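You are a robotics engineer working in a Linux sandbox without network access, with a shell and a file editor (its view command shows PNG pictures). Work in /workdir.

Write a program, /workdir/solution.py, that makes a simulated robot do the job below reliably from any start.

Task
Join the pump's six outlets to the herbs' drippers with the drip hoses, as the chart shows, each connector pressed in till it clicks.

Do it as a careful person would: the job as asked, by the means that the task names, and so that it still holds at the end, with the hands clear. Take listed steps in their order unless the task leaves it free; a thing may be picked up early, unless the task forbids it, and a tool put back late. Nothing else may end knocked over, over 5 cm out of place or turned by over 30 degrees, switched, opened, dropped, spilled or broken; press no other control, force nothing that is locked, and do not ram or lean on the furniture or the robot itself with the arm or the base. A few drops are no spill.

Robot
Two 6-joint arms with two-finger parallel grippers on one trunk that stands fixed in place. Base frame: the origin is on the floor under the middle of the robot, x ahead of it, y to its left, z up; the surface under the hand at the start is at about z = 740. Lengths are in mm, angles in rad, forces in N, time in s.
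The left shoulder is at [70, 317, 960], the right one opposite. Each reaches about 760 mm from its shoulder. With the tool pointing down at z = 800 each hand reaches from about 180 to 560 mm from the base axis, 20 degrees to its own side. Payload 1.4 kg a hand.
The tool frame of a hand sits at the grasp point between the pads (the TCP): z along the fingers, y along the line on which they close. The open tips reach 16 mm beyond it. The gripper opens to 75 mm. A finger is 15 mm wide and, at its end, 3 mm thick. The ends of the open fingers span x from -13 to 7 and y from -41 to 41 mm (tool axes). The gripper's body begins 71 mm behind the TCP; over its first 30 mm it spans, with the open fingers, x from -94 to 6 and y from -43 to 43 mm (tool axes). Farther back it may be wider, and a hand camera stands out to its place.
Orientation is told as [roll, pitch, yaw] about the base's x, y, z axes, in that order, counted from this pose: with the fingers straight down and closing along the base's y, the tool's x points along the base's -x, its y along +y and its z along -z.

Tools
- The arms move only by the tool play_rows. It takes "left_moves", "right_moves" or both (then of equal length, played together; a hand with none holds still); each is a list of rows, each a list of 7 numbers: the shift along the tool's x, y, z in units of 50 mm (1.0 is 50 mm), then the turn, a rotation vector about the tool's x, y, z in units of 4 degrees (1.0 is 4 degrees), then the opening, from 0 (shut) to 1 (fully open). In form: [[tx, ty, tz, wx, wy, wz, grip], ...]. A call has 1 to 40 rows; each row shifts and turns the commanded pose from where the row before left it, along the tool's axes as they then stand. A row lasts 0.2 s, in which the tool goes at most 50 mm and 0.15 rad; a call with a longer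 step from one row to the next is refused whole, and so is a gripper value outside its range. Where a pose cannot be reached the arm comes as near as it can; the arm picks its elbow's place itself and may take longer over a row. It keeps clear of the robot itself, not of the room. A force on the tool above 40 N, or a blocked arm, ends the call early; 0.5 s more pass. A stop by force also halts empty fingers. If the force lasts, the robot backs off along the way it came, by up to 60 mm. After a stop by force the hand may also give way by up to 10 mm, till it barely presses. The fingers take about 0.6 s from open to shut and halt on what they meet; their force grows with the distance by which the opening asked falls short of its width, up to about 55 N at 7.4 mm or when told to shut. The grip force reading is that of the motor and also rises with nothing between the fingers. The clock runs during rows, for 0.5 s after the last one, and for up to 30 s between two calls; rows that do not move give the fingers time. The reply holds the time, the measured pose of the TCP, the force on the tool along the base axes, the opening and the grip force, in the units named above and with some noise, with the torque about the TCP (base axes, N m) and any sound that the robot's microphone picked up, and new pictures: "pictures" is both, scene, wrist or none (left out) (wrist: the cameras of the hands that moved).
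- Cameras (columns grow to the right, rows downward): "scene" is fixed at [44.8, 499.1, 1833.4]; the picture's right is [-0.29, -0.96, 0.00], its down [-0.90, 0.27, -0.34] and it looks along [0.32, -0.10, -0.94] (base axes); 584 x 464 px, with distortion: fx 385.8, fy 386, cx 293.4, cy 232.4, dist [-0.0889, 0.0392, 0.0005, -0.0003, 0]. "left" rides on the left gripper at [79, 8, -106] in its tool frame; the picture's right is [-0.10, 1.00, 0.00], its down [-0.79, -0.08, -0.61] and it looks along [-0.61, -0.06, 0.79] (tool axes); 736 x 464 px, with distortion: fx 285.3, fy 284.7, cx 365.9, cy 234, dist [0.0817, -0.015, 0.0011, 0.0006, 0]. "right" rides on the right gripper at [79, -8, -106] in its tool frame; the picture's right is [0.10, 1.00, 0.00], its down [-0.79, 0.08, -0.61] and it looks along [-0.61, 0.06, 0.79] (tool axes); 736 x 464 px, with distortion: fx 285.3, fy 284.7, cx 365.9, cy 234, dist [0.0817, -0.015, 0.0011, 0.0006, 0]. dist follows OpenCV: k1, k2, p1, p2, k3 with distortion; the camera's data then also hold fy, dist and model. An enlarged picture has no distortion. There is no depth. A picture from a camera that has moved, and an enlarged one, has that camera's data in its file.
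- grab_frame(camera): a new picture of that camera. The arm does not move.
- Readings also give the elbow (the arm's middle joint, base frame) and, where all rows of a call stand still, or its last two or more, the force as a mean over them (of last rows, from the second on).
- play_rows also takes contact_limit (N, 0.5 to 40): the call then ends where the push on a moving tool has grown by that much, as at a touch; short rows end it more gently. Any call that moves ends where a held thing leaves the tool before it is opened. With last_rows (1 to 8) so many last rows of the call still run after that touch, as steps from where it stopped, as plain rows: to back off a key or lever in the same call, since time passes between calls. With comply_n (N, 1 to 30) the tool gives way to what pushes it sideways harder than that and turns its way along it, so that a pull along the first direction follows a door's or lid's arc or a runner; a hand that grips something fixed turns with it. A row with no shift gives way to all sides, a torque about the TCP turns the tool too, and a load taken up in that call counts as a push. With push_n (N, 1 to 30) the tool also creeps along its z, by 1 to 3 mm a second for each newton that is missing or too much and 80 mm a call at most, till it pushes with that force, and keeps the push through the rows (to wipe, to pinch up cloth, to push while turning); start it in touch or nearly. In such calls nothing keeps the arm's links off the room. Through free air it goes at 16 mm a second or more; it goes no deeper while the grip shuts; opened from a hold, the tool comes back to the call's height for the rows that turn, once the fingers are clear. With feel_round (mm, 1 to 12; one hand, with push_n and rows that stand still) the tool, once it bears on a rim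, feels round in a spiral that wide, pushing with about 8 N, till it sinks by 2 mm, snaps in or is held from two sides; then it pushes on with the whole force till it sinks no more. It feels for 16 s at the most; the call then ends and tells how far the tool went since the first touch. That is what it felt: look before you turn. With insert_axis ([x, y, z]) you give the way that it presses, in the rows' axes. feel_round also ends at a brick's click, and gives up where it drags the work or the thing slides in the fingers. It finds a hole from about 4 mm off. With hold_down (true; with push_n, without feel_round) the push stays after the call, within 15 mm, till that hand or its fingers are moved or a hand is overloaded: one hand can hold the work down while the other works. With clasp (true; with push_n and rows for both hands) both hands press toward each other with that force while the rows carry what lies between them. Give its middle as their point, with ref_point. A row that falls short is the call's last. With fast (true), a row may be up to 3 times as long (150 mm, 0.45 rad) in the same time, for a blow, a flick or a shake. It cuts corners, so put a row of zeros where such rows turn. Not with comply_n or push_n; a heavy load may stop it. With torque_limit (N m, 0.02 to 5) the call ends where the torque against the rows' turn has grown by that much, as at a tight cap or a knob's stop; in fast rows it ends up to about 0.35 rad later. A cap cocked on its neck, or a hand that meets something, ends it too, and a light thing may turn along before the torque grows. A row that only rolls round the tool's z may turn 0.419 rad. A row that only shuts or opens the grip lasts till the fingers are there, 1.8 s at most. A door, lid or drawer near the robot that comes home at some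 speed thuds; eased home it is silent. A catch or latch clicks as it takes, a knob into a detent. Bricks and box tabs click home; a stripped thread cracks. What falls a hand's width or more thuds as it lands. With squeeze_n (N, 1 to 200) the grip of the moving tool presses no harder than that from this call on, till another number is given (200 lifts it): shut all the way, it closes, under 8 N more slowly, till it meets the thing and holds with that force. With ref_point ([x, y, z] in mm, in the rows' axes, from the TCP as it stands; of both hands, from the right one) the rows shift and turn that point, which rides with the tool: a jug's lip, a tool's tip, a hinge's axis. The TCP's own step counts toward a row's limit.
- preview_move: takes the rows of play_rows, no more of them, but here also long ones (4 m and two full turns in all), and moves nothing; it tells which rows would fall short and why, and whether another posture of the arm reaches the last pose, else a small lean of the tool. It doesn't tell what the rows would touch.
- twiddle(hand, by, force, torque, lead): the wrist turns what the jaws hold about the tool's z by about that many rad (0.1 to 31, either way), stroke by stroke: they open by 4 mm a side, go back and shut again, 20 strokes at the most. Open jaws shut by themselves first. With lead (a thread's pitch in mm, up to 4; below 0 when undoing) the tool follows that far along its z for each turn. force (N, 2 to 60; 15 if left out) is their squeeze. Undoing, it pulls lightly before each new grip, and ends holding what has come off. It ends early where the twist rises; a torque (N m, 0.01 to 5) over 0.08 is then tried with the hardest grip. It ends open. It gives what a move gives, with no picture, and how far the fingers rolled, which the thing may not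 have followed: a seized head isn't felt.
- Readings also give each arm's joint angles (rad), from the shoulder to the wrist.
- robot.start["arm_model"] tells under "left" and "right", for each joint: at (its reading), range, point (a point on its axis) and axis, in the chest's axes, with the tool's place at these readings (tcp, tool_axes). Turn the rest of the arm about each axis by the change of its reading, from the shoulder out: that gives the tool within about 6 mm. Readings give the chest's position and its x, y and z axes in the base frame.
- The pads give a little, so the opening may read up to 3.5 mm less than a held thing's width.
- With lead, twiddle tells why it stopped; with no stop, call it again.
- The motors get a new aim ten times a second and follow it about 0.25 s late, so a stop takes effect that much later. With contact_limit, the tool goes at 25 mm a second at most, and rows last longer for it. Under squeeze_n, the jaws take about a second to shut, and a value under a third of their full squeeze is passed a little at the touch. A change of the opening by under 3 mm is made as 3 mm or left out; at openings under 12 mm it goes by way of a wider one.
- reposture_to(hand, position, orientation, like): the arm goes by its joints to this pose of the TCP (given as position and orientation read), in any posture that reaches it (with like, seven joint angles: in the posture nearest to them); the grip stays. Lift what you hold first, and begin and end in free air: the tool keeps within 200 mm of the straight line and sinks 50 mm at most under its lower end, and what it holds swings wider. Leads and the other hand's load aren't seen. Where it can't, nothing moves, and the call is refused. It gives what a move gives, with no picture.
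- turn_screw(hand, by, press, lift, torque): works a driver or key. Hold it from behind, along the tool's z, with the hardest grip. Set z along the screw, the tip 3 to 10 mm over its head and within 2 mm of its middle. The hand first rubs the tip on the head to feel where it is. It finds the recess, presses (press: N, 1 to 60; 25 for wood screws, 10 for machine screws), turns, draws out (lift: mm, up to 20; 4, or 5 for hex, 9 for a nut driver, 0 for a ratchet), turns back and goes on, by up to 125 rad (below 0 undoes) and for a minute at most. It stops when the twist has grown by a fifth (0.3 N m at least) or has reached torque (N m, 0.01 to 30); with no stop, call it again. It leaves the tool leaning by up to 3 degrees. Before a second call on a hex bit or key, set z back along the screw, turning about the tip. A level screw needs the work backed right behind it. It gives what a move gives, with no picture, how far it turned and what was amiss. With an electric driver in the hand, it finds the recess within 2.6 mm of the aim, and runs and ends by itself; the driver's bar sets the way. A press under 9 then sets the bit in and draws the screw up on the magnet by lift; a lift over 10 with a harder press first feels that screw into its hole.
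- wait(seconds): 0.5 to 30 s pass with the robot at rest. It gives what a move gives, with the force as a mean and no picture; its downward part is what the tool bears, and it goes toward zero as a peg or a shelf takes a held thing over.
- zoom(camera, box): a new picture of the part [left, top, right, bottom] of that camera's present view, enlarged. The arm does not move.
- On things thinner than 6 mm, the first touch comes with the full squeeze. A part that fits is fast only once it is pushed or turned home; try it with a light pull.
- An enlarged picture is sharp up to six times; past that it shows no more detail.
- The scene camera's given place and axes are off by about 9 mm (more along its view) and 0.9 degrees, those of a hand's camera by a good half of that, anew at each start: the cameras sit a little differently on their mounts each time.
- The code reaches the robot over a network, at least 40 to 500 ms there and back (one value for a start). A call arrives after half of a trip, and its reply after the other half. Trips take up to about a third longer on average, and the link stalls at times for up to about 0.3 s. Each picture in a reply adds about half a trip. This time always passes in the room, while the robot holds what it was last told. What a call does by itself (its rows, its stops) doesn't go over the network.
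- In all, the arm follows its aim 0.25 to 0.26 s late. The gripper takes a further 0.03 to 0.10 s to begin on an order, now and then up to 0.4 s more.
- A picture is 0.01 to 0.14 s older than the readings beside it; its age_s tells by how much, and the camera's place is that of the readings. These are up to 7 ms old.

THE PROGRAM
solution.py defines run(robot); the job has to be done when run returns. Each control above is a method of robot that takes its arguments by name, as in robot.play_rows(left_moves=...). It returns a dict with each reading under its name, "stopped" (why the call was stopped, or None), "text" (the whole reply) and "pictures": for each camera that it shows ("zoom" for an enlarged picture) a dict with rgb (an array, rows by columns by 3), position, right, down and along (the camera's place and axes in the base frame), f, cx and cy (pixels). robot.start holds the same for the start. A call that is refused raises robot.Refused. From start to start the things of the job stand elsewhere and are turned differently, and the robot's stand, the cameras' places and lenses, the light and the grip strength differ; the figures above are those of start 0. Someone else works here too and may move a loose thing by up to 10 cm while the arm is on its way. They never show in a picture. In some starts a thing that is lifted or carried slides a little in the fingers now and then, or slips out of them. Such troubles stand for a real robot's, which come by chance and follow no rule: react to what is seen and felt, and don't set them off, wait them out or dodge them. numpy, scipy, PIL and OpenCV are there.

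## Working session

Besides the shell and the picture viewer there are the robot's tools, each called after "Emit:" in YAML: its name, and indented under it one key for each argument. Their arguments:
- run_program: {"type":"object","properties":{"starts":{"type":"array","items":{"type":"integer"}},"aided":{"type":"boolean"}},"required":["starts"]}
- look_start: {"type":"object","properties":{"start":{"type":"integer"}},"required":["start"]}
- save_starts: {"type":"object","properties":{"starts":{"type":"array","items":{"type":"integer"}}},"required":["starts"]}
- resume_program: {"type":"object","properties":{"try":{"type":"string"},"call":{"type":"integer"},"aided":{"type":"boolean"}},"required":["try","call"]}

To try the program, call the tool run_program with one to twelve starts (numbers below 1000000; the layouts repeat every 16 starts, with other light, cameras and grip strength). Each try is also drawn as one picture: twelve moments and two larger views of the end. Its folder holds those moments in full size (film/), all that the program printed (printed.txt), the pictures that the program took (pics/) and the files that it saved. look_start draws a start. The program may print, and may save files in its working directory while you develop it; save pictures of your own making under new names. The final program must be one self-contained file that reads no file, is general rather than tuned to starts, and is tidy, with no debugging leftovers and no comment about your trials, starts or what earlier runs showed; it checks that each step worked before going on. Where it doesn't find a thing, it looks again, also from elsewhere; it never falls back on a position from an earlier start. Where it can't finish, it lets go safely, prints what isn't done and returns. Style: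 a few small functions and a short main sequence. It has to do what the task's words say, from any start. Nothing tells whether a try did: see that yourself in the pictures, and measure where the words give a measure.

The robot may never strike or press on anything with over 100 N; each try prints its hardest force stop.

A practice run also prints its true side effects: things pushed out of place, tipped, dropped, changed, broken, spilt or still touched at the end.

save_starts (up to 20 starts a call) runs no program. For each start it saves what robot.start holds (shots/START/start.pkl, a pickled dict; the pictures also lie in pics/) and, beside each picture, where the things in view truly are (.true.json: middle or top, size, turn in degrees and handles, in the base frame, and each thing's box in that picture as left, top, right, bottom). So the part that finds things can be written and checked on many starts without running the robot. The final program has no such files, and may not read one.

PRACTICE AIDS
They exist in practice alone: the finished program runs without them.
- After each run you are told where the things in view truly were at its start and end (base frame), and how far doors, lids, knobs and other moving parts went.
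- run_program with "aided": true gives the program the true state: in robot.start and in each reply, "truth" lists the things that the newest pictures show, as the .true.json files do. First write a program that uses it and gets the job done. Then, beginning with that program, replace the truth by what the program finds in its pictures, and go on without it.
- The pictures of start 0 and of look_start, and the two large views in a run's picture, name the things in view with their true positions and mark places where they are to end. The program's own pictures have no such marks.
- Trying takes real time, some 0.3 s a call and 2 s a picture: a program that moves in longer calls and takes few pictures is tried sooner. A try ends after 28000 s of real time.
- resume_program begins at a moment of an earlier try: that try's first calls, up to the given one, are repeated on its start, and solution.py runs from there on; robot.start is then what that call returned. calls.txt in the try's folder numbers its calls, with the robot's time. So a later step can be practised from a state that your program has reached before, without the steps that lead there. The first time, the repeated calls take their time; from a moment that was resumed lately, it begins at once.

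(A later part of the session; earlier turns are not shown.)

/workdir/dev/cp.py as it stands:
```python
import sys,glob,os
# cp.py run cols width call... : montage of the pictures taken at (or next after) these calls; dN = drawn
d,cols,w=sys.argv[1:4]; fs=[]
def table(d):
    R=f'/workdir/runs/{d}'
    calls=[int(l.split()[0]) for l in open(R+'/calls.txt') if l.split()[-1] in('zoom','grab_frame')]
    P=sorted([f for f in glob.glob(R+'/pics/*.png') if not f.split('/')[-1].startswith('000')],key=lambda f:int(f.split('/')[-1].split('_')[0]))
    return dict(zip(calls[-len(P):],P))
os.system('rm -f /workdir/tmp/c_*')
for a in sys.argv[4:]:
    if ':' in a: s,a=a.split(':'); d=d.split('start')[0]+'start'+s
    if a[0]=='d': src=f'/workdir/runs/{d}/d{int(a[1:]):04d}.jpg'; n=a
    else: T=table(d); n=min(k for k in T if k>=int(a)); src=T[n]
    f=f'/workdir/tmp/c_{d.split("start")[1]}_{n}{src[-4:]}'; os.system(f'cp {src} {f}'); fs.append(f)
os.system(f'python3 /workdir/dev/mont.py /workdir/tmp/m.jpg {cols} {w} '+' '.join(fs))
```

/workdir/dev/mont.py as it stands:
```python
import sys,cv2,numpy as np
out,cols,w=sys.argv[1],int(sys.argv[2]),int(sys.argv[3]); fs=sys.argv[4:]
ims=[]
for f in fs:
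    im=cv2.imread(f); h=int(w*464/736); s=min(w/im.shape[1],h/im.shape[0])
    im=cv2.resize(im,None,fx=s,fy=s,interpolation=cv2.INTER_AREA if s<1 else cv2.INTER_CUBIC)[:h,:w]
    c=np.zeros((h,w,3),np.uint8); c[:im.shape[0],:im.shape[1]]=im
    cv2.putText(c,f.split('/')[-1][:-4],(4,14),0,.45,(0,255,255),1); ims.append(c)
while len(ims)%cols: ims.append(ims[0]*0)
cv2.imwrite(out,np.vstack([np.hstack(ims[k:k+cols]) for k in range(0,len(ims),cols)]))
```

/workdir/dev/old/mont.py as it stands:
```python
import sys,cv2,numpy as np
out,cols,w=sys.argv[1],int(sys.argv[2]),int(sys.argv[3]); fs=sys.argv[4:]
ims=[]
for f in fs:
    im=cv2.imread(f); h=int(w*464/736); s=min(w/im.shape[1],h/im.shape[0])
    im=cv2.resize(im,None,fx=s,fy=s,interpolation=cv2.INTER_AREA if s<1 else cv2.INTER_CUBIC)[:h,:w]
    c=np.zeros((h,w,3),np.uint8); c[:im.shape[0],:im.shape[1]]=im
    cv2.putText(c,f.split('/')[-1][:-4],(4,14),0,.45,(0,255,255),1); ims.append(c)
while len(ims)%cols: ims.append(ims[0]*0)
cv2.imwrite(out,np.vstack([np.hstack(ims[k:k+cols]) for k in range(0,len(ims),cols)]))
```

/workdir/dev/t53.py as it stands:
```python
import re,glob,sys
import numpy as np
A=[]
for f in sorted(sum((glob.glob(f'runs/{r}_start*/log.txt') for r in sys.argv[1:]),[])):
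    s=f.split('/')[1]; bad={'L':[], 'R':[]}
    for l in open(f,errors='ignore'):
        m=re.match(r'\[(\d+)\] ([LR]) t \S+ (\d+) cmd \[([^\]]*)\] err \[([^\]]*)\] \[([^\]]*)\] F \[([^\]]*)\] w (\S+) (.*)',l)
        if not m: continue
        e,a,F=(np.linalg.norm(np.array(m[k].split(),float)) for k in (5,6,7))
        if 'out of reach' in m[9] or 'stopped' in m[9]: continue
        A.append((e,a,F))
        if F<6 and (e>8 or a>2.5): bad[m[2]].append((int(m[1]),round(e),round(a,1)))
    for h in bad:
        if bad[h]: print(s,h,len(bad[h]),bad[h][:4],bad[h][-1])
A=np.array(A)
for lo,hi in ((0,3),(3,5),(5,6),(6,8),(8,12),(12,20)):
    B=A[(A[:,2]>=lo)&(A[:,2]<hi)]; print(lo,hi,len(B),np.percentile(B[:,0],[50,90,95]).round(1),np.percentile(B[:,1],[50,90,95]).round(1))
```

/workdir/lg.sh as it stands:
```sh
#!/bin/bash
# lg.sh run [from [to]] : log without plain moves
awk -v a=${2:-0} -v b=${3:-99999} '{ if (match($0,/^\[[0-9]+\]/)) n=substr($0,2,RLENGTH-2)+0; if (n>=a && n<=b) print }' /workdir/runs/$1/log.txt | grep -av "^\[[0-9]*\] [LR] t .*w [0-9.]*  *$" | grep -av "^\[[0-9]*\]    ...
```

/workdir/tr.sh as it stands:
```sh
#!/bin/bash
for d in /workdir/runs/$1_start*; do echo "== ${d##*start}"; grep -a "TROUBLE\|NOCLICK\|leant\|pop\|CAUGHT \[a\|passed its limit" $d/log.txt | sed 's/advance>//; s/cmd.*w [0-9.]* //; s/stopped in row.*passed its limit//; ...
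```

Emit:
run_program:
  starts: [291,355,371,323,339,354,290,306,338,200,205,212]
  aided: true

```text
start 291: the program ran to its end; ended at 1215 s after 677 calls; force stops 0; side effects: none; picture: runs/053_start291/film.png
truly, at the start (base frame, mm): drip hose middle [426.0, -112.0, 742.0]; hose connector middle [342.0, -157.0, 747.0], turned 104.0 degrees; hose connector middle [331.0, -118.0, 747.0], turned -72.0 degrees; drip hose middle [427.0, 619.0, 744.0]; hose connector middle [386.0, 705.0, 747.0], turned 11.0 degrees; hose connector middle [424.0, 715.0, 747.0], turned 15.0 degrees; drip hose middle [482.0, 613.0, 742.0]; hose connector middle [460.0, 706.0, 747.0], turned -2.0 degrees; hose connector middle [500.0, 706.0, 747.0], turned -177.0 degrees; drip hose middle [556.0, 624.0, 742.0]; hose connector middle [534.0, 716.0, 747.0], turned -1.0 degrees; hose connector middle [574.0, 717.0, 747.0], turned -176.0 degrees; drip hose middle [547.0, 64.0, 745.0]; hose connector middle [475.0, 3.0, 747.0], turned -60.0 degrees; hose connector middle [454.0, 37.0, 747.0], turned 123.0 degrees; drip hose middle [590.0, -178.0, 742.0]
truly, at the end (base frame, mm): drip hose middle [431.0, 391.0, 853.0]; hose connector middle [417.0, 453.0, 833.0], turned -22.0 degrees; hose connector middle [352.0, 344.0, 807.0], turned -5.0 degrees; drip hose middle [427.0, 619.0, 744.0]; hose connector middle [386.0, 705.0, 747.0], turned 11.0 degrees; hose connector middle [424.0, 715.0, 747.0], turned 15.0 degrees; drip hose middle [482.0, 613.0, 742.0]; hose connector middle [460.0, 706.0, 747.0], turned -2.0 degrees; hose connector middle [500.0, 706.0, 747.0], turned -177.0 degrees; drip hose middle [556.0, 624.0, 742.0]; hose connector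 middle [534.0, 716.0, 747.0], turned -1.0 degrees; hose connector middle [574.0, 717.0, 747.0], turned -176.0 degrees; drip hose middle [379.0, 378.0, 876.0]; hose connector middle [421.0, 387.0, 833.0], turned -13.0 degrees; hose connector middle [349.0, 384.0, 807.0], turned -75.0 degrees; drip hose middle [433.0, 264.0, 837.0]

start 355: the program ran to its end; ended at 1193 s after 744 calls; force stops 0; side effects: none; picture: runs/053_start355/film.png
truly, at the start (base frame, mm): drip hose middle [426.0, -112.0, 742.0]; hose connector middle [342.0, -157.0, 747.0], turned 104.0 degrees; hose connector middle [331.0, -118.0, 747.0], turned -72.0 degrees; drip hose middle [427.0, 619.0, 744.0]; hose connector middle [386.0, 705.0, 747.0], turned 11.0 degrees; hose connector middle [424.0, 715.0, 747.0], turned 15.0 degrees; drip hose middle [482.0, 613.0, 742.0]; hose connector middle [460.0, 706.0, 747.0], turned -2.0 degrees; hose connector middle [500.0, 706.0, 747.0], turned -177.0 degrees; drip hose middle [556.0, 624.0, 742.0]; hose connector middle [534.0, 716.0, 747.0], turned -1.0 degrees; hose connector middle [574.0, 717.0, 747.0], turned -176.0 degrees; drip hose middle [547.0, 64.0, 745.0]; hose connector middle [475.0, 3.0, 747.0], turned -60.0 degrees; hose connector middle [454.0, 37.0, 747.0], turned 123.0 degrees; drip hose middle [590.0, -178.0, 742.0]
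truly, at the end (base frame, mm): drip hose middle [431.0, 392.0, 850.0]; hose connector middle [417.0, 453.0, 833.0], turned -21.0 degrees; hose connector middle [352.0, 344.0, 807.0], turned -5.0 degrees; drip hose middle [427.0, 619.0, 744.0]; hose connector middle [386.0, 705.0, 747.0], turned 11.0 degrees; hose connector middle [424.0, 715.0, 747.0], turned 15.0 degrees; drip hose middle [482.0, 613.0, 742.0]; hose connector middle [460.0, 706.0, 747.0], turned -2.0 degrees; hose connector middle [500.0, 706.0, 747.0], turned -177.0 degrees; drip hose middle [556.0, 624.0, 742.0]; hose connector middle [534.0, 716.0, 747.0], turned -1.0 degrees; hose connector middle [574.0, 717.0, 747.0], turned -176.0 degrees; drip hose middle [427.0, 267.0, 838.0]; hose connector middle [426.0, 322.0, 834.0], turned -15.0 degrees; hose connector middle [360.0, 225.0, 807.0], turned 45.0 degrees; drip hose middle [429.0, 365.0, 847.0]

start 371: the program ran to its end; ended at 1031 s after 642 calls; force stops 0; side effects: none; picture: runs/053_start371/film.png
truly, at the start (base frame, mm): drip hose middle [426.0, -112.0, 742.0]; hose connector middle [342.0, -157.0, 747.0], turned 104.0 degrees; hose connector middle [331.0, -118.0, 747.0], turned -72.0 degrees; drip hose middle [427.0, 619.0, 744.0]; hose connector middle [386.0, 705.0, 747.0], turned 11.0 degrees; hose connector middle [424.0, 715.0, 747.0], turned 15.0 degrees; drip hose middle [482.0, 613.0, 742.0]; hose connector middle [460.0, 706.0, 747.0], turned -2.0 degrees; hose connector middle [500.0, 706.0, 747.0], turned -177.0 degrees; drip hose middle [556.0, 624.0, 742.0]; hose connector middle [534.0, 716.0, 747.0], turned -1.0 degrees; hose connector middle [574.0, 717.0, 747.0], turned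 -176.0 degrees; drip hose middle [547.0, 64.0, 745.0]; hose connector middle [475.0, 3.0, 747.0], turned -60.0 degrees; hose connector middle [454.0, 37.0, 747.0], turned 123.0 degrees; drip hose middle [590.0, -178.0, 742.0]
truly, at the end (base frame, mm): drip hose middle [431.0, 389.0, 858.0]; hose connector middle [417.0, 453.0, 833.0], turned -21.0 degrees; hose connector middle [352.0, 344.0, 807.0], turned -18.0 degrees; drip hose middle [427.0, 619.0, 744.0]; hose connector middle [386.0, 705.0, 747.0], turned 11.0 degrees; hose connector middle [424.0, 715.0, 747.0], turned 15.0 degrees; drip hose middle [482.0, 613.0, 742.0]; hose connector middle [460.0, 706.0, 747.0], turned -2.0 degrees; hose connector middle [500.0, 706.0, 747.0], turned -177.0 degrees; drip hose middle [556.0, 624.0, 742.0]; hose connector middle [534.0, 716.0, 747.0], turned -1.0 degrees; hose connector middle [574.0, 717.0, 747.0], turned -176.0 degrees; drip hose middle [386.0, 388.0, 867.0]; hose connector middle [421.0, 388.0, 833.0], turned -19.0 degrees; hose connector middle [349.0, 384.0, 807.0], turned 19.0 degrees; drip hose middle [435.0, 264.0, 838.0]

start 323: the program ran to its end; ended at 941 s after 611 calls; force stops 0; side effects: none; picture: runs/053_start323/film.png
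truly, at the start (base frame, mm): drip hose middle [426.0, -112.0, 742.0]; hose connector middle [342.0, -157.0, 747.0], turned 104.0 degrees; hose connector middle [331.0, -118.0, 747.0], turned -72.0 degrees; drip hose middle [427.0, 619.0, 744.0]; hose connector middle [386.0, 705.0, 747.0], turned 11.0 degrees; hose connector middle [424.0, 715.0, 747.0], turned 15.0 degrees; drip hose middle [482.0, 613.0, 742.0]; hose connector middle [460.0, 706.0, 747.0], turned -2.0 degrees; hose connector middle [500.0, 706.0, 747.0], turned -177.0 degrees; drip hose middle [556.0, 624.0, 742.0]; hose connector middle [534.0, 716.0, 747.0], turned -1.0 degrees; hose connector middle [574.0, 717.0, 747.0], turned -176.0 degrees; drip hose middle [547.0, 64.0, 745.0]; hose connector middle [475.0, 3.0, 747.0], turned -60.0 degrees; hose connector middle [454.0, 37.0, 747.0], turned 123.0 degrees; drip hose middle [590.0, -178.0, 742.0]
truly, at the end (base frame, mm): drip hose middle [431.0, 393.0, 852.0]; hose connector middle [417.0, 453.0, 833.0], turned -23.0 degrees; hose connector middle [352.0, 344.0, 807.0], turned -5.0 degrees; drip hose middle [427.0, 619.0, 744.0]; hose connector middle [386.0, 705.0, 747.0], turned 11.0 degrees; hose connector middle [424.0, 715.0, 747.0], turned 15.0 degrees; drip hose middle [482.0, 613.0, 742.0]; hose connector middle [460.0, 706.0, 747.0], turned -2.0 degrees; hose connector middle [500.0, 706.0, 747.0], turned -177.0 degrees; drip hose middle [556.0, 624.0, 742.0]; hose connector middle [534.0, 716.0, 747.0], turned -1.0 degrees; hose connector middle [574.0, 717.0, 747.0], turned -176.0 degrees; drip hose middle [384.0, 390.0, 866.0]; hose connector middle [421.0, 387.0, 834.0], turned -9.0 degrees; hose connector middle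 [349.0, 384.0, 807.0], turned 24.0 degrees; drip hose middle [434.0, 263.0, 837.0]

start 339: the program ran to its end; ended at 990 s after 653 calls; force stops 0; side effects: none; picture: runs/053_start339/film.png
truly, at the start (base frame, mm): drip hose middle [426.0, -112.0, 742.0]; hose connector middle [342.0, -157.0, 747.0], turned 104.0 degrees; hose connector middle [331.0, -118.0, 747.0], turned -72.0 degrees; drip hose middle [427.0, 619.0, 744.0]; hose connector middle [386.0, 705.0, 747.0], turned 11.0 degrees; hose connector middle [424.0, 715.0, 747.0], turned 15.0 degrees; drip hose middle [482.0, 613.0, 742.0]; hose connector middle [460.0, 706.0, 747.0], turned -2.0 degrees; hose connector middle [500.0, 706.0, 747.0], turned -177.0 degrees; drip hose middle [556.0, 624.0, 742.0]; hose connector middle [534.0, 716.0, 747.0], turned -1.0 degrees; hose connector middle [574.0, 717.0, 747.0], turned -176.0 degrees; drip hose middle [547.0, 64.0, 745.0]; hose connector middle [475.0, 3.0, 747.0], turned -60.0 degrees; hose connector middle [454.0, 37.0, 747.0], turned 123.0 degrees; drip hose middle [590.0, -178.0, 742.0]
truly, at the end (base frame, mm): drip hose middle [431.0, 393.0, 853.0]; hose connector middle [417.0, 453.0, 833.0], turned -17.0 degrees; hose connector middle [352.0, 344.0, 807.0], turned -3.0 degrees; drip hose middle [427.0, 619.0, 744.0]; drip hose middle [482.0, 613.0, 742.0]; hose connector middle [460.0, 706.0, 747.0], turned -2.0 degrees; hose connector middle [500.0, 706.0, 747.0], turned -177.0 degrees; drip hose middle [556.0, 624.0, 742.0]; hose connector middle [534.0, 716.0, 747.0], turned -1.0 degrees; hose connector middle [574.0, 717.0, 747.0], turned -176.0 degrees; drip hose middle [390.0, 378.0,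 868.0]; hose connector middle [421.0, 387.0, 834.0], turned -13.0 degrees; hose connector middle [349.0, 384.0, 807.0], turned -4.0 degrees; drip hose middle [438.0, 265.0, 855.0]; hose connector middle [426.0, 322.0, 833.0], turned -14.0 degrees; hose connector middle [360.0, 225.0, 808.0], turned -4.0 degrees

start 354: the program ran to its end; ended at 1006 s after 650 calls; force stops 0; side effects: none; picture: runs/053_start354/film.png
truly, at the start (base frame, mm): drip hose middle [377.0, -65.0, 742.0]; hose connector middle [282.0, -78.0, 747.0], turned 83.0 degrees; hose connector middle [285.0, -38.0, 747.0], turned -92.0 degrees; drip hose middle [299.0, 645.0, 742.0]; hose connector middle [316.0, 739.0, 747.0], turned -25.0 degrees; hose connector middle [354.0, 724.0, 747.0], turned 160.0 degrees; drip hose middle [430.0, 663.0, 742.0]; hose connector middle [410.0, 756.0, 747.0], turned -2.0 degrees; hose connector middle [450.0, 756.0, 747.0], turned -178.0 degrees; drip hose middle [506.0, 684.0, 742.0]; hose connector middle [483.0, 777.0, 747.0], turned 0.0 degrees; hose connector middle [523.0, 778.0, 747.0], turned -176.0 degrees; drip hose middle [470.0, 62.0, 744.0]; hose connector middle [377.0, 46.0, 747.0], turned -70.0 degrees; hose connector middle [376.0, 85.0, 747.0], turned 94.0 degrees; drip hose middle [454.0, -164.0, 742.0]
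truly, at the end (base frame, mm): drip hose middle [371.0, 424.0, 835.0]; hose connector middle [298.0, 384.0, 807.0], turned 167.0 degrees; hose connector middle [369.0, 489.0, 833.0], turned -36.0 degrees; drip hose middle [299.0, 645.0, 742.0]; hose connector middle [316.0, 739.0, 747.0], turned -25.0 degrees; hose connector middle [354.0, 724.0, 747.0], turned 160.0 degrees; drip hose middle [430.0, 663.0, 742.0]; hose connector middle [410.0, 756.0, 747.0], turned -2.0 degrees; hose connector middle [450.0, 756.0, 747.0], turned -178.0 degrees; drip hose middle [506.0, 684.0, 742.0]; hose connector middle [483.0, 777.0, 747.0], turned 0.0 degrees; hose connector middle [523.0, 778.0, 747.0], turned -176.0 degrees; drip hose middle [371.0, 411.0, 838.0]; hose connector middle [369.0, 423.0, 833.0], turned 172.0 degrees; hose connector middle [297.0, 424.0, 807.0], turned -149.0 degrees; drip hose middle [373.0, 299.0, 838.0]

start 290: the program ran to its end; ended at 847 s after 593 calls; force stops 0; side effects: none; picture: runs/053_start290/film.png
truly, at the start (base frame, mm): drip hose middle [377.0, -65.0, 742.0]; hose connector middle [282.0, -78.0, 747.0], turned 83.0 degrees; hose connector middle [285.0, -38.0, 747.0], turned -92.0 degrees; drip hose middle [299.0, 645.0, 742.0]; hose connector middle [316.0, 739.0, 747.0], turned -25.0 degrees; hose connector middle [354.0, 724.0, 747.0], turned 160.0 degrees; drip hose middle [430.0, 663.0, 742.0]; hose connector middle [410.0, 756.0, 747.0], turned -2.0 degrees; hose connector middle [450.0, 756.0, 747.0], turned -178.0 degrees; drip hose middle [506.0, 684.0, 742.0]; hose connector middle [483.0, 777.0, 747.0], turned 0.0 degrees; hose connector middle [523.0, 778.0, 747.0], turned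 -176.0 degrees; drip hose middle [470.0, 62.0, 744.0]; hose connector middle [377.0, 46.0, 747.0], turned -70.0 degrees; hose connector middle [376.0, 85.0, 747.0], turned 94.0 degrees; drip hose middle [454.0, -164.0, 742.0]
truly, at the end (base frame, mm): drip hose middle [372.0, 425.0, 835.0]; hose connector middle [298.0, 384.0, 807.0], turned 145.0 degrees; hose connector middle [369.0, 489.0, 833.0], turned -36.0 degrees; drip hose middle [299.0, 645.0, 742.0]; hose connector middle [316.0, 739.0, 747.0], turned -25.0 degrees; hose connector middle [354.0, 724.0, 747.0], turned 160.0 degrees; drip hose middle [430.0, 663.0, 742.0]; hose connector middle [410.0, 756.0, 747.0], turned -2.0 degrees; hose connector middle [450.0, 756.0, 747.0], turned -178.0 degrees; drip hose middle [506.0, 684.0, 742.0]; hose connector middle [483.0, 777.0, 747.0], turned 0.0 degrees; hose connector middle [523.0, 778.0, 747.0], turned -176.0 degrees; drip hose middle [370.0, 411.0, 839.0]; hose connector middle [369.0, 423.0, 834.0], turned 168.0 degrees; hose connector middle [297.0, 424.0, 807.0], turned -120.0 degrees; drip hose middle [372.0, 288.0, 863.0]

start 306: the program ran to its end; ended at 835 s after 637 calls; force stops 0; side effects: none; picture: runs/053_start306/film.png
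truly, at the start (base frame, mm): drip hose middle [377.0, -65.0, 742.0]; hose connector middle [282.0, -78.0, 747.0], turned 83.0 degrees; hose connector middle [285.0, -38.0, 747.0], turned -92.0 degrees; drip hose middle [299.0, 645.0, 742.0]; hose connector middle [316.0, 739.0, 747.0], turned -25.0 degrees; hose connector middle [354.0, 724.0, 747.0], turned 160.0 degrees; drip hose middle [430.0, 663.0, 742.0]; hose connector middle [410.0, 756.0, 747.0], turned -2.0 degrees; hose connector middle [450.0, 756.0, 747.0], turned -178.0 degrees; drip hose middle [506.0, 684.0, 742.0]; drip hose middle [470.0, 62.0, 744.0]; hose connector middle [377.0, 46.0, 747.0], turned -70.0 degrees; hose connector middle [376.0, 85.0, 747.0], turned 94.0 degrees; drip hose middle [454.0, -164.0, 742.0]; hose connector middle [360.0, -149.0, 747.0], turned 67.0 degrees; hose connector middle [374.0, -112.0, 747.0], turned -109.0 degrees
truly, at the end (base frame, mm): drip hose middle [371.0, 425.0, 835.0]; hose connector middle [298.0, 384.0, 807.0], turned 149.0 degrees; hose connector middle [369.0, 489.0, 833.0], turned -35.0 degrees; drip hose middle [299.0, 645.0, 742.0]; hose connector middle [316.0, 739.0, 747.0], turned -25.0 degrees; hose connector middle [354.0, 724.0, 747.0], turned 160.0 degrees; drip hose middle [430.0, 663.0, 742.0]; drip hose middle [506.0, 684.0, 742.0]; drip hose middle [371.0, 411.0, 838.0]; hose connector middle [369.0, 423.0, 833.0], turned 171.0 degrees; hose connector middle [297.0, 424.0, 807.0], turned -149.0 degrees; drip hose middle [373.0, 299.0, 839.0]; hose connector middle [298.0, 264.0, 808.0], turned 154.0 degrees; hose connector middle [369.0, 357.0, 833.0], turned -34.0 degrees; herb watering set middle [345.0, 324.0, 781.0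], turned -90.0 degrees; watering chart middle [563.0, 313.0, 873.0], turned -85.0 degrees

start 338: the program ran to its end; ended at 907 s after 651 calls; force stops 0; side effects: none; picture: runs/053_start338/film.png
truly, at the start (base frame, mm): drip hose middle [377.0, -65.0, 742.0]; hose connector middle [282.0, -78.0, 747.0], turned 83.0 degrees; hose connector middle [285.0, -38.0, 747.0], turned -92.0 degrees; drip hose middle [299.0, 645.0, 742.0]; hose connector middle [316.0, 739.0, 747.0], turned -25.0 degrees; hose connector middle [354.0, 724.0, 747.0], turned 160.0 degrees; drip hose middle [430.0, 663.0, 742.0]; hose connector middle [410.0, 756.0, 747.0], turned -2.0 degrees; hose connector middle [450.0, 756.0, 747.0], turned -178.0 degrees; drip hose middle [506.0, 684.0, 742.0]; hose connector middle [483.0, 777.0, 747.0], turned 0.0 degrees; hose connector middle [523.0, 778.0, 747.0], turned -176.0 degrees; drip hose middle [470.0, 62.0, 744.0]; hose connector middle [377.0, 46.0, 747.0], turned -70.0 degrees; hose connector middle [376.0, 85.0, 747.0], turned 94.0 degrees; drip hose middle [454.0, -164.0, 742.0]
truly, at the end (base frame, mm): drip hose middle [371.0, 426.0, 837.0]; hose connector middle [298.0, 384.0, 807.0], turned 161.0 degrees; hose connector middle [369.0, 489.0, 834.0], turned -39.0 degrees; drip hose middle [299.0, 645.0, 742.0]; hose connector middle [316.0, 739.0, 747.0], turned -25.0 degrees; hose connector middle [354.0, 724.0, 747.0], turned 160.0 degrees; drip hose middle [430.0, 663.0, 742.0]; hose connector middle [410.0, 756.0, 747.0], turned -2.0 degrees; hose connector middle [450.0, 756.0, 747.0], turned -178.0 degrees; drip hose middle [506.0, 684.0, 742.0]; hose connector middle [483.0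, 777.0, 747.0], turned 0.0 degrees; hose connector middle [523.0, 778.0, 747.0], turned -176.0 degrees; drip hose middle [373.0, 404.0, 847.0]; hose connector middle [297.0, 424.0, 807.0], turned 81.0 degrees; hose connector middle [369.0, 423.0, 833.0], turned -13.0 degrees; drip hose middle [373.0, 299.0, 839.0]

start 200: the program ran to its end; ended at 1133 s after 696 calls; force stops 0; side effects: none; picture: runs/053_start200/film.png
truly, at the start (base frame, mm): drip hose middle [355.0, -112.0, 742.0]; hose connector middle [263.0, -88.0, 747.0], turned 62.0 degrees; hose connector middle [281.0, -52.0, 747.0], turned -115.0 degrees; drip hose middle [295.0, 661.0, 742.0]; hose connector middle [315.0, 755.0, 747.0], turned -27.0 degrees; hose connector middle [352.0, 738.0, 747.0], turned 158.0 degrees; drip hose middle [419.0, 673.0, 742.0]; hose connector middle [403.0, 768.0, 747.0], turned -5.0 degrees; hose connector middle [443.0, 766.0, 747.0], turned -180.0 degrees; drip hose middle [510.0, 678.0, 742.0]; hose connector middle [482.0, 770.0, 747.0], turned 2.0 degrees; hose connector middle [522.0, 773.0, 747.0], turned -173.0 degrees; drip hose middle [500.0, 23.0, 742.0]; hose connector middle [414.0, -19.0, 747.0], turned 101.0 degrees; hose connector middle [405.0, 20.0, 747.0], turned -74.0 degrees; drip hose middle [431.0, -120.0, 744.0]
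truly, at the end (base frame, mm): drip hose middle [388.0, 321.0, 842.0]; hose connector middle [305.0, 296.0, 807.0], turned 143.0 degrees; hose connector middle [385.0, 382.0, 833.0], turned -33.0 degrees; drip hose middle [295.0, 661.0, 742.0]; hose connector middle [315.0, 755.0, 747.0], turned -27.0 degrees; hose connector middle [352.0, 738.0, 747.0], turned 158.0 degrees; drip hose middle [378.0, 225.0, 840.0]; hose connector middle [373.0, 250.0, 833.0], turned -14.0 degrees; hose connector middle [300.0, 256.0, 807.0], turned -56.0 degrees; drip hose middle [510.0, 678.0, 742.0]; hose connector middle [482.0, 770.0, 747.0], turned 2.0 degrees; hose connector middle [522.0, 773.0, 747.0], turned -173.0 degrees; drip hose middle [400.0, 449.0, 849.0]; hose connector middle [397.0, 513.0, 833.0], turned -33.0 degrees; hose connector middle [316.0, 415.0, 807.0], turned -6.0 degrees; drip hose middle [372.0, 409.0, 866.0]

start 205: the program ran to its end; ended at 1086 s after 702 calls; force stops 0; side effects: none; picture: runs/053_start205/film.png
truly, at the start (base frame, mm): drip hose middle [513.0, -68.0, 743.0]; hose connector middle [420.0, -91.0, 747.0], turned 38.0 degrees; hose connector middle [420.0, -51.0, 747.0], turned -40.0 degrees; drip hose middle [340.0, 670.0, 742.0]; hose connector middle [323.0, 764.0, 747.0], turned -4.0 degrees; hose connector middle [363.0, 763.0, 747.0], turned -179.0 degrees; drip hose middle [427.0, 659.0, 742.0]; hose connector middle [405.0, 752.0, 747.0], turned -1.0 degrees; hose connector middle [445.0, 753.0, 747.0], turned -176.0 degrees; drip hose middle [500.0, 678.0, 742.0]; hose connector middle [476.0, 771.0, 747.0], turned 0.0 degrees; hose connector middle [517.0, 772.0, 747.0], turned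 -176.0 degrees; drip hose middle [440.0, -11.0, 744.0]; hose connector middle [348.0, 17.0, 747.0], turned -119.0 degrees; hose connector middle [368.0, 52.0, 747.0], turned -114.0 degrees; drip hose middle [381.0, -103.0, 742.0]
truly, at the end (base frame, mm): drip hose middle [374.0, 318.0, 847.0]; hose connector middle [297.0, 279.0, 807.0], turned 145.0 degrees; hose connector middle [364.0, 375.0, 833.0], turned -12.0 degrees; drip hose middle [368.0, 210.0, 852.0]; hose connector middle [298.0, 240.0, 807.0], turned 102.0 degrees; hose connector middle [370.0, 244.0, 833.0], turned -18.0 degrees; drip hose middle [427.0, 659.0, 742.0]; hose connector middle [405.0, 752.0, 747.0], turned -1.0 degrees; hose connector middle [445.0, 753.0, 747.0], turned -176.0 degrees; drip hose middle [500.0, 678.0, 742.0]; hose connector middle [476.0, 771.0, 747.0], turned 0.0 degrees; hose connector middle [517.0, 772.0, 747.0], turned -176.0 degrees; drip hose middle [350.0, 398.0, 863.0]; hose connector middle [361.0, 441.0, 833.0], turned -28.0 degrees; hose connector middle [289.0, 439.0, 808.0], turned -50.0 degrees; drip hose middle [368.0, 439.0, 854.0]

start 212: the program ran to its end; ended at 986 s after 713 calls; force stops 0; side effects: none; picture: runs/053_start212/film.png
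truly, at the start (base frame, mm): drip hose middle [349.0, -40.0, 743.0]; hose connector middle [253.0, -49.0, 747.0], turned 80.0 degrees; hose connector middle [260.0, -9.0, 747.0], turned 53.0 degrees; drip hose middle [341.0, 655.0, 742.0]; hose connector middle [336.0, 751.0, 747.0], turned -12.0 degrees; hose connector middle [376.0, 744.0, 747.0], turned 173.0 degrees; drip hose middle [430.0, 663.0, 742.0]; hose connector middle [410.0, 756.0, 747.0], turned -2.0 degrees; hose connector middle [450.0, 756.0, 747.0], turned -178.0 degrees; drip hose middle [498.0, 663.0, 742.0]; hose connector middle [478.0, 756.0, 747.0], turned -2.0 degrees; hose connector middle [518.0, 756.0, 747.0], turned -178.0 degrees; drip hose middle [522.0, 37.0, 742.0]; hose connector middle [427.0, 25.0, 747.0], turned 84.0 degrees; hose connector middle [430.0, 65.0, 747.0], turned -93.0 degrees; drip hose middle [435.0, -43.0, 743.0]
truly, at the end (base frame, mm): drip hose middle [382.0, 454.0, 840.0]; hose connector middle [306.0, 412.0, 807.0], turned 150.0 degrees; hose connector middle [380.0, 515.0, 833.0], turned -18.0 degrees; drip hose middle [341.0, 655.0, 743.0]; hose connector middle [336.0, 751.0, 747.0], turned -30.0 degrees; hose connector middle [375.0, 744.0, 747.0], turned -169.0 degrees; drip hose middle [371.0, 213.0, 853.0]; hose connector middle [301.0, 252.0, 807.0], turned 52.0 degrees; hose connector middle [374.0, 251.0, 833.0], turned -15.0 degrees; drip hose middle [498.0, 663.0, 742.0]; hose connector middle [478.0, 756.0, 747.0], turned -2.0 degrees; hose connector middle [518.0, 756.0, 747.0], turned -178.0 degrees; drip hose middle [373.0, 409.0, 862.0]; hose connector middle [306.0, 452.0, 807.0], turned 54.0 degrees; hose connector middle [378.0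, 449.0, 833.0], turned -29.0 degrees; drip hose middle [382.0, 325.0, 839.0]
```

```bash
cd /workdir; ./tr.sh 053 | head -70; grep -a "follow\|GIVEUP" runs/053_start*/log.txt | sed 's/runs.053_start//; s/log.txt//' | cut -c1-220; python3 dev/t53.py 053 | cut -c1-150 | sed 's/np.float64//g'; python3 dev/t51.py 053 | head -14 | cut -c1-150
```

```text
== 200
[302] TROUBLE a socket is not to be seen advance>plug_first_end>plug_in>find_hole>hover
[586] TROUBLE the right hand missed the pin of a connector advance>take_second_end>pick_if_clear>pick_pin>clasp
[630] TROUBLE a socket is not to be seen advance>plug_first_end>plug_in>find_hole>hover
== 205
2 [325] TROUBLE a socket is not to be seen advance>plug_first_end>plug_in>find_hole>hover
== 212
2 [305] TROUBLE a socket is not to be seen advance>plug_first_end>plug_in>find_hole>hover
== 290
== 291
[571] TROUBLE the second end does not lie free advance>take_second_end
== 306
== 323
[517] TROUBLE the second end does not lie free advance>take_second_end
== 338
== 339
[539] TROUBLE the second end does not lie free advance>take_second_end
== 354
== 355
[387] TROUBLE the second end does not lie free advance>take_second_end
[402] TROUBLE a connector is not where it was advance>take_second_end>pick_if_clear>track
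6 [584] TROUBLE a connector is not where it was advance>hand_over>take_rear>track
[642] L t 1038.8 2  ['heard: pop']
[642] pull 16 [-0.6  0.9 -0.8] [424.6 387.  852.8] pop
[643] pull 20 [ 0.   0.6 -0.9] [420.6 385.3 858.3] pop
[644] pull 24 [ 2.2  1.5 -0.5] [420.4 385.  862.3] pop
== 371
[310] TROUBLE a connector is not where it was advance>hand_over>take_rear>track
[547] TROUBLE the second end does not lie free advance>take_second_end
200/:[306] follow 8 [-20.07  22.4   -0.42] [ 0.01 -0.05 -0.2 ] [ 8  9 10 11] [4, 2, 4, 1, 3, 4, 4, 4, 4, 1, 2, 3, 2, 1, 2, 1, 1, 0, 1, 1, 3, 4, 3, 4, 4]
200/:[634] follow 10 [ 26.08 -12.94  -0.69] [0.05 0.42 0.22] [ 5  9 10 11] [1, 1, 1, 3, 1, 0, 1, 1, 0, 0, 4, 4, 1, 1, 2, 1, 1, 1, 0, 0, 1, 1, 1, 2, 3]
205/:[329] follow 8 [-18.86  23.08  -0.48] [-0.28  0.   -0.06] [ 4  5  8  9 10 11] [3, 4, 6, 4, 2, 6, 4, 6, 4, 2, 2, 2, 2, 2, 2, 1, 1, 1, 1, 0, 4, 3, 3, 3, 3]
205/:[629] follow 10 [ 24.88 -12.53  -1.23] [-0.55 -2.1   0.66] [ 5  8 10 11] [2, 1, 1, 3, 2, 0, 0, 0, 0, 0, 4, 4, 1, 2, 2, 1, 1, 0, 0, 1, 4, 2, 4, 4, 2]
212/:[309] follow 8 [-17.13  20.38  -1.74] [-0.26  0.07 -0.19] [ 5  8  9 10 11] [5, 2, 5, 4, 2, 5, 4, 5, 4, 2, 2, 2, 1, 2, 1, 0, 1, 1, 1, 0, 3, 3, 3, 3, 2]
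212/:[650] follow 10 [ 24.98 -13.03   1.34] [0.41 0.14 0.05] [ 5  9 10 11] [1, 1, 1, 1, 1, 0, 1, 1, 1, 0, 4, 4, 2, 2, 2, 1, 1, 0, 0, 0, 2, 2, 1, 1, 2]
053_start291 L 1 [(180, 9, (2.3))] (180, 9, (2.3))
053_start306 L 1 [(98, 12, (1.5))] (98, 12, (1.5))
053_start306 R 1 [(84, 9, (2.1))] (84, 9, (2.1))
053_start339 L 2 [(92, 8, (1.8)), (177, 9, (2.5))] (177, 9, (2.5))
053_start354 L 1 [(93, 8, (2.0))] (93, 8, (2.0))
053_start355 L 1 [(185, 10, (1.7))] (185, 10, (1.7))
053_start371 L 1 [(93, 9, (2.2))] (93, 9, (2.2))
0 3 3811 [1.4 2.6 3. ] [0.3 0.5 0.5]
3 5 1054 [1.6 3.2 4.1] [0.3 0.5 0.7]
5 6 241 [1.9 3.8 4.6] [0.4 0.8 1.1]
6 8 278 [ 2.3  7.1 12.7] [0.4 1.5 2.9]
8 12 424 [13.4 23.  23.3] [2.7 5.4 5.5]
12 20 315 [11.4 15.2 16.2] [2.3 3.2 3.4]
27 ('s', 'lifted')
8 ('sss', 'lifted')
5 ('sss', ' the second end does n')
4 ('ss', 'lifted')
1 ('s', ' the right hand missed')
1 ('s', ' a connector is not wh')
1 ('ssss', 'lifted')
[(59, 'lifted', '053_start338'), (60, 'lifted', '053_start355'), (72, 'lifted', '053_start339'), (72, 'lifted', '053_start371'), (74, 'lifted', '053_s
[ 73.8 112.  155.6]
```

```bash
cd /workdir; awk '{ if (match($0,/^\[[0-9]+\]/)) n=substr($0,2,RLENGTH-2)+0; if (n>=552 && n<=600) print }' runs/053_start291/log.txt | grep -av truth | sed 's/array//g; s/  */ /g' | cut -c1-150 | head -44;  W=150 ./lg.sh 053_start355 575 640 | head -40;  python3 dev/cp.py 053_start291 4 390 557 561 563 567 569 571 572 583 355:580 583 584 585 590 592 371:306 308 310 311 315 317
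```

```text
[552] L t 993.7 40 cmd [ 317.6 -204.7 949.6] err [-0.4 -0.7 0.2] [ 0.1 -0.1 -0.1] F [-4.5 5.3 -2.2] w 12.6 
[553] L t 998.1 18 cmd [ 350.8 -161.7 860. ] err [ 0.9 -2.9 0.4] [-0.1 -0.1 0.3] F [ 3.3 -2.6 0.1] w 12.6 
[554] L t 1000.2 6 cmd [ 393.8 -100.3 845. ] err [-0. -2.2 -0.2] [ 0.1 -0.2 0.2] F [ 2.8 -1.3 -0.2] w 12.6 
[555] seen (([ 372.11, -149.28, 739.35]), ([ 0.08, -1. , 0.02])) 0.0 []
[556] L t 1002.2 2 cmd [408.2 -79.8 855. ] err [ 0. -1.5 -2.3] [ 0.3 -0.2 0.3] F [ 5.6 -3.5 -0.2] w 12.6 
[557] seen (([ 379.15, -136.04, 739.27]), ([ 0.16, -0.99, 0.02])) 0.00084556977 []
[558] L t 1004.1 2 cmd [422.5 -59.3 865. ] err [ 0.4 -1.3 -1.4] [ 0.3 -0. 0.3] F [-5.5 2.4 -0.5] w 12.6 
[559] seen (([ 385.57, -114.11, 738.96]), ([ 0.07, -1. , 0.02])) 0.0 []
[560] R t 1007.2 8 cmd [ 387.1 -135. 819.9] err [-1.5 0.4 3.7] [ 0.3 -0.1 -0.2] F [-1.9 -0.2 0.2] w 26.0 
[561] fit [383.1 -77.93 748.16] [ 0.06 -1. -0.05] moved [-2.48 36.18 9.2 ] 0.96
[561] lead 16.331179729623308 -0.04570475199438888
[562] R t 1010.3 8 cmd [ 304.4 -315.9 970. ] err [-0.1 -1.1 -0.7] [-0.2 0.2 -0. ] F [-0.9 1.6 -0.9] w 0.0 
[563] L t 1011.8 3 cmd [422.5 -59.3 830. ] err [ 0.3 -1. 0.1] [ 0.1 -0.2 0.2] F [ 0. -0.4 0.8] w 12.6 
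[564] seen (([395.56, -98.02, 739.41]), ([ 0.11, -0.99, 0.02])) 0.0 []
[565] R t 1014.9 8 cmd [ 397.8 -118.8 820.4] err [3.1 3.1 0.4] [ 0.2 -0.1 -0.1] F [-2.5 -1.2 -0.1] w 26.0 
[566] fit [389.99 -69.72 747.82] [ 0.1 -0.99 -0.06] moved [-5.56 28.29 8.41] 0.96
[566] lead 7.073200096917024 -0.05640431085128603
[567] R t 1017.9 8 cmd [ 304.4 -315.9 970. ] err [ 0.5 -1.8 -0.6] [-0.2 -0. 0.2] F [ 0.1 1. -1.9] w 0.0 
[568] L t 1019.4 3 cmd [422.5 -59.3 795. ] err [-1. -0.7 0.2] [ 0.1 -0.2 0.2] F [-1.3 1.1 0.6] w 12.6 
[569] seen (([404.16, -85.92, 740.43]), ([ 0.21, -0.98, 0.05])) 0.0 []
[570] L t 1021.1 1 cmd [422.5 -59.3 790. ] err [-1.1 -0.5 0.3] [ 0.2 -0.1 0.2] F [0.1 0.2 0. ] w 12.6 
[571] seen (([404.74, -85.19, 740.94]), ([ 0.22, -0.97, 0.05])) 0.0 []
[571] TROUBLE the second end does not lie free advance>advance>take_second_end
[573] R t 1023.7 2 cmd [ 304.5 -316.2 969.9] err [ 0.8 -1.5 -0.2] [-0.2 -0. 0.3] F [-0.4 -0.6 -0.2] w 26.0 
[574] R t 1025.1 3 cmd [ 324.5 -316.2 1009.9] err [1.2 1.3 0.8] [-0.1 -0.3 0.3] F [-2.1 0.8 -1.8] w 26.0 
[575] R t 1028.6 13 cmd [ 325.9 -346.9 1060. ] err [-0.2 1. 0.6] [-0. -0.1 0.2] F [-0.5 -0.7 -1. ] w 26.0 
[576] R t 1031.9 12 cmd [ 304.4 -315.9 970. ] err [0.5 0.3 0.5] [-0.2 -0.1 0. ] F [ 0.2 -0.3 1.3] w 0.0 
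[577] L t 1034.3 8 cmd [ 422.5 -59.3 1070. ] err [ 2.2 1.2 -3.3] [ 0. 0.3 -0. ] F [-5.6 2.3 -2.1] w 12.6 
[578] L t 1035.6 2 cmd [ 370. -48.6 1070. ] err [ 0.5 -0.1 -2.6] [-0.1 0.1 -0.4] F [ 4.1 -2.2 2. ] w 12.6 
[579] landing (([ 370. , -198.59, 740. ]), 65) False
[580] L t 1045.6 40 cmd [ 360.6 -152.3 881.6] err [-0.7 -0.1 0.9] [-0.1 -0. -0.1] F [ 5. -6.7 0.9] w 12.6 
[581] L t 1053.4 35 cmd [ 389. -157.8 860. ] err [-0.1 -1.9 1.4] [-0. -0.5 -0.2] F [ 1.6 -1. 1.8] w 12.6 
[582] L t 1055.5 6 cmd [420.7 -89.8 845. ] err [ 0.9 0.6 -1.7] [ 0.2 -0.3 0.1] F [ 1.6 -1.5 -0.6] w 12.6 
[583] seen (([ 403.72, -185.34, 752.19]), ([-0.48, -0.87, -0.12])) 0.0 []
[584] R t 1058.3 6 cmd [ 393.6 -203.7 833.2] err [-0.7 1.2 -0.4] [ 0.3 -0.2 0.4] F [-3.2 0.1 0.4] w 26.0 
[585] fit [ 402.67 -159.88 750.56] [-0.47 -0.85 -0.25] moved [-1.05 25.46 -1.63] 0.95
[585] lead 67.90796817800897 -0.25084288861768644
[586] R t 1060.0 1 cmd [ 392.5 -178.2 831.5] err [0.2 2. 0.7] [0.2 0. 0.1] F [1.7 0.2 0.4] w 26.0 
[587] fit [ 403.24 -155.5 751.13] [-0.47 -0.84 -0.27] moved [0.57 4.39 0.56] 0.93
[588] R t 1061.8 2 cmd [ 393. -173.7 780.1] err [2. 3.4 0.9] [ 0.4 -0.2 0.2] F [ 2.9 0.1 -0.6] w 26.0 
[589] fit [ 396.91 -154.06 751.72] [-0.47 -0.85 -0.24] moved [-6.33 1.43 0.59] 0.88
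[590] R t 1063.7 2 cmd [ 386.7 -172.3 770.7] err [1.1 1.8 0.4] [0.1 0.2 0.3] F [ 0.4 -0.2 1.7] w 19.9 
[591] R t 1064.9 2 cmd [ 386.7 -172.3 768.1] err [0.8 0.6 1. ] [0.1 0.3 0.1] F [0.1 0. 0.9] w 19.9 
[592] R t 1066.2 2 cmd [ 386.7 -172.3 765.5] err [0.9 1.6 1.1] [0.1 0.2 0.2] F [-0.3 -1.1 1.3] w 19.9 
[575] L t 940.2 21 cmd [403.6 383.8 832.3] err [14.7 1.7 5.3] [ 0.5 -3.4 -0.4] F [ 1.4 1.1 13.8] w 12.9 ['heard: snap']
[575] wiggled [ 1.4 1.1 13.8] snap
[576] poke to 16 22.5 [-0.7 -0.9 16.5] snap
[577] poke rest 14.7 [-1.4 -0.2 2.1]
[583] fit [468.08 203.59 948.96] [ 0.14 -0.59 -0.79] moved [ 2.46 -17.93 20.01] 0.29
[583] fit [440.73 262.6 946.18] [ 0.11 -0.45 -0.89] moved [-24.89 41.07 17.23] 0.28
[583] fit [442.09 261.19 932.78] [ 0.28 -0.56 -0.78] moved [-23.53 39.66 3.83] 0.25
[583] fit [458.85 268.13 943.28] [ 0.26 -0.59 -0.76] moved [-6.77 46.61 14.34] 0.12
[584] fit [469.1 203.15 935.9 ] [ 0.16 -0.61 -0.77] moved [ 3.48 -18.38 6.95] 0.33
[584] fit [441.92 259.33 951.25] [ 0.11 -0.62 -0.78] moved [-23.7 37.8 22.3] 0.23
[584] fit [442.85 259.67 938.54] [ 0.26 -0.53 -0.81] moved [-22.77 38.15 9.6 ] 0.28
[584] fit [434.83 279.86 926.71] [ 0.13 -0.65 -0.75] moved [-30.79 58.33 -2.24] 0.23
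[584] TROUBLE a connector is not where it was advance>advance>hand_over>take_rear>track
[590] fit [467.8 204.03 948.96] [ 0.15 -0.59 -0.79] moved [ 2.4 -17.6 20.22] 0.27
[590] fit [439.01 264.38 943.68] [ 0.05 -0.48 -0.88] moved [-26.39 42.76 14.93] 0.27
[590] fit [442.73 258.7 943.35] [ 0.25 -0.5 -0.83] moved [-22.67 37.08 14.61] 0.23
[590] fit [457.21 267.75 944.8 ] [ 0.13 -0.5 -0.86] moved [-8.19 46.13 16.05] 0.14
[591] fit [468. 203.87 941.46] [ 0.14 -0.62 -0.77] moved [ 2.6 -17.75 12.71] 0.32
[591] fit [438.2 266.03 937.22] [ 0.07 -0.53 -0.84] moved [-27.2 44.41 8.47] 0.29
[591] fit [446.44 252.69 958.57] [ 0.3 -0.5 -0.81] moved [-18.96 31.07 29.82] 0.29
[591] fit [433.38 281.03 923.74] [ 0.08 -0.65 -0.75] moved [-32.02 59.4 -5.01] 0.22
[591] TROUBLE a connector is not where it was advance>advance>hand_over>take_rear>track
[597] fit [468.53 203.83 943.83] [ 0.13 -0.58 -0.8 ] moved [ 3.11 -17.7 15.18] 0.32
[597] fit [444.36 255.44 960.45] [ 0.16 -0.66 -0.74] moved [-21.06 33.91 31.8 ] 0.2
[597] fit [445.88 254.94 951.75] [ 0.29 -0.49 -0.82] moved [-19.54 33.41 23.1 ] 0.26
[597] fit [460.05 229.9 950.12] [ 0.1 -0.57 -0.82] moved [-5.37 8.37 21.47] 0.19
[598] fit [469.19 203.43 931.62] [ 0.15 -0.61 -0.78] moved [ 3.77 -18.1 2.97] 0.4
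[598] fit [441.68 260.35 948.4 ] [ 0.12 -0.61 -0.78] moved [-23.74 38.82 19.76] 0.22
[598] fit [442.53 260.39 935.69] [ 0.26 -0.55 -0.79] moved [-22.89 38.86 7.04] 0.27
[598] fit [434.37 282.64 925.24] [ 0.14 -0.62 -0.77] moved [-31.05 61.11 -3.41] 0.21
[598] TROUBLE a connector is not where it was advance>advance>hand_over>take_rear>track
[604] fit [467.24 204.64 951.81] [ 0.12 -0.6 -0.79] moved [ 1.82 -16.88 23.16] 0.28
[604] fit [437.77 266.9 936.48] [ 0.06 -0.53 -0.85] moved [-27.65 45.37 7.83] 0.27
[604] fit [441.52 261.73 933.94] [ 0.28 -0.55 -0.79] moved [-23.9 40.2 5.3] 0.25
[604] fit [457.31 267.73 947.25] [ 0.16 -0.55 -0.82] moved [-8.11 46.2 18.61] 0.14
[605] fit [468.17 204.57 941.95] [ 0.16 -0.59 -0.79] moved [ 2.75 -16.96 13.31] 0.32
[605] fit [438.32 266. 937.81] [ 0.08 -0.57 -0.82] moved [-27.1 44.47 9.17] 0.28
[605] fit [445.02 254.5 954.58] [ 0.27 -0.52 -0.81] moved [-20.4 32.97 25.93] 0.26
[605] fit [436.03 277.99 935.8 ] [ 0.18 -0.62 -0.77] moved [-29.39 56.46 7.16] 0.18
[605] TROUBLE a connector is not where it was advance>advance>hand_over>take_rear>track
```

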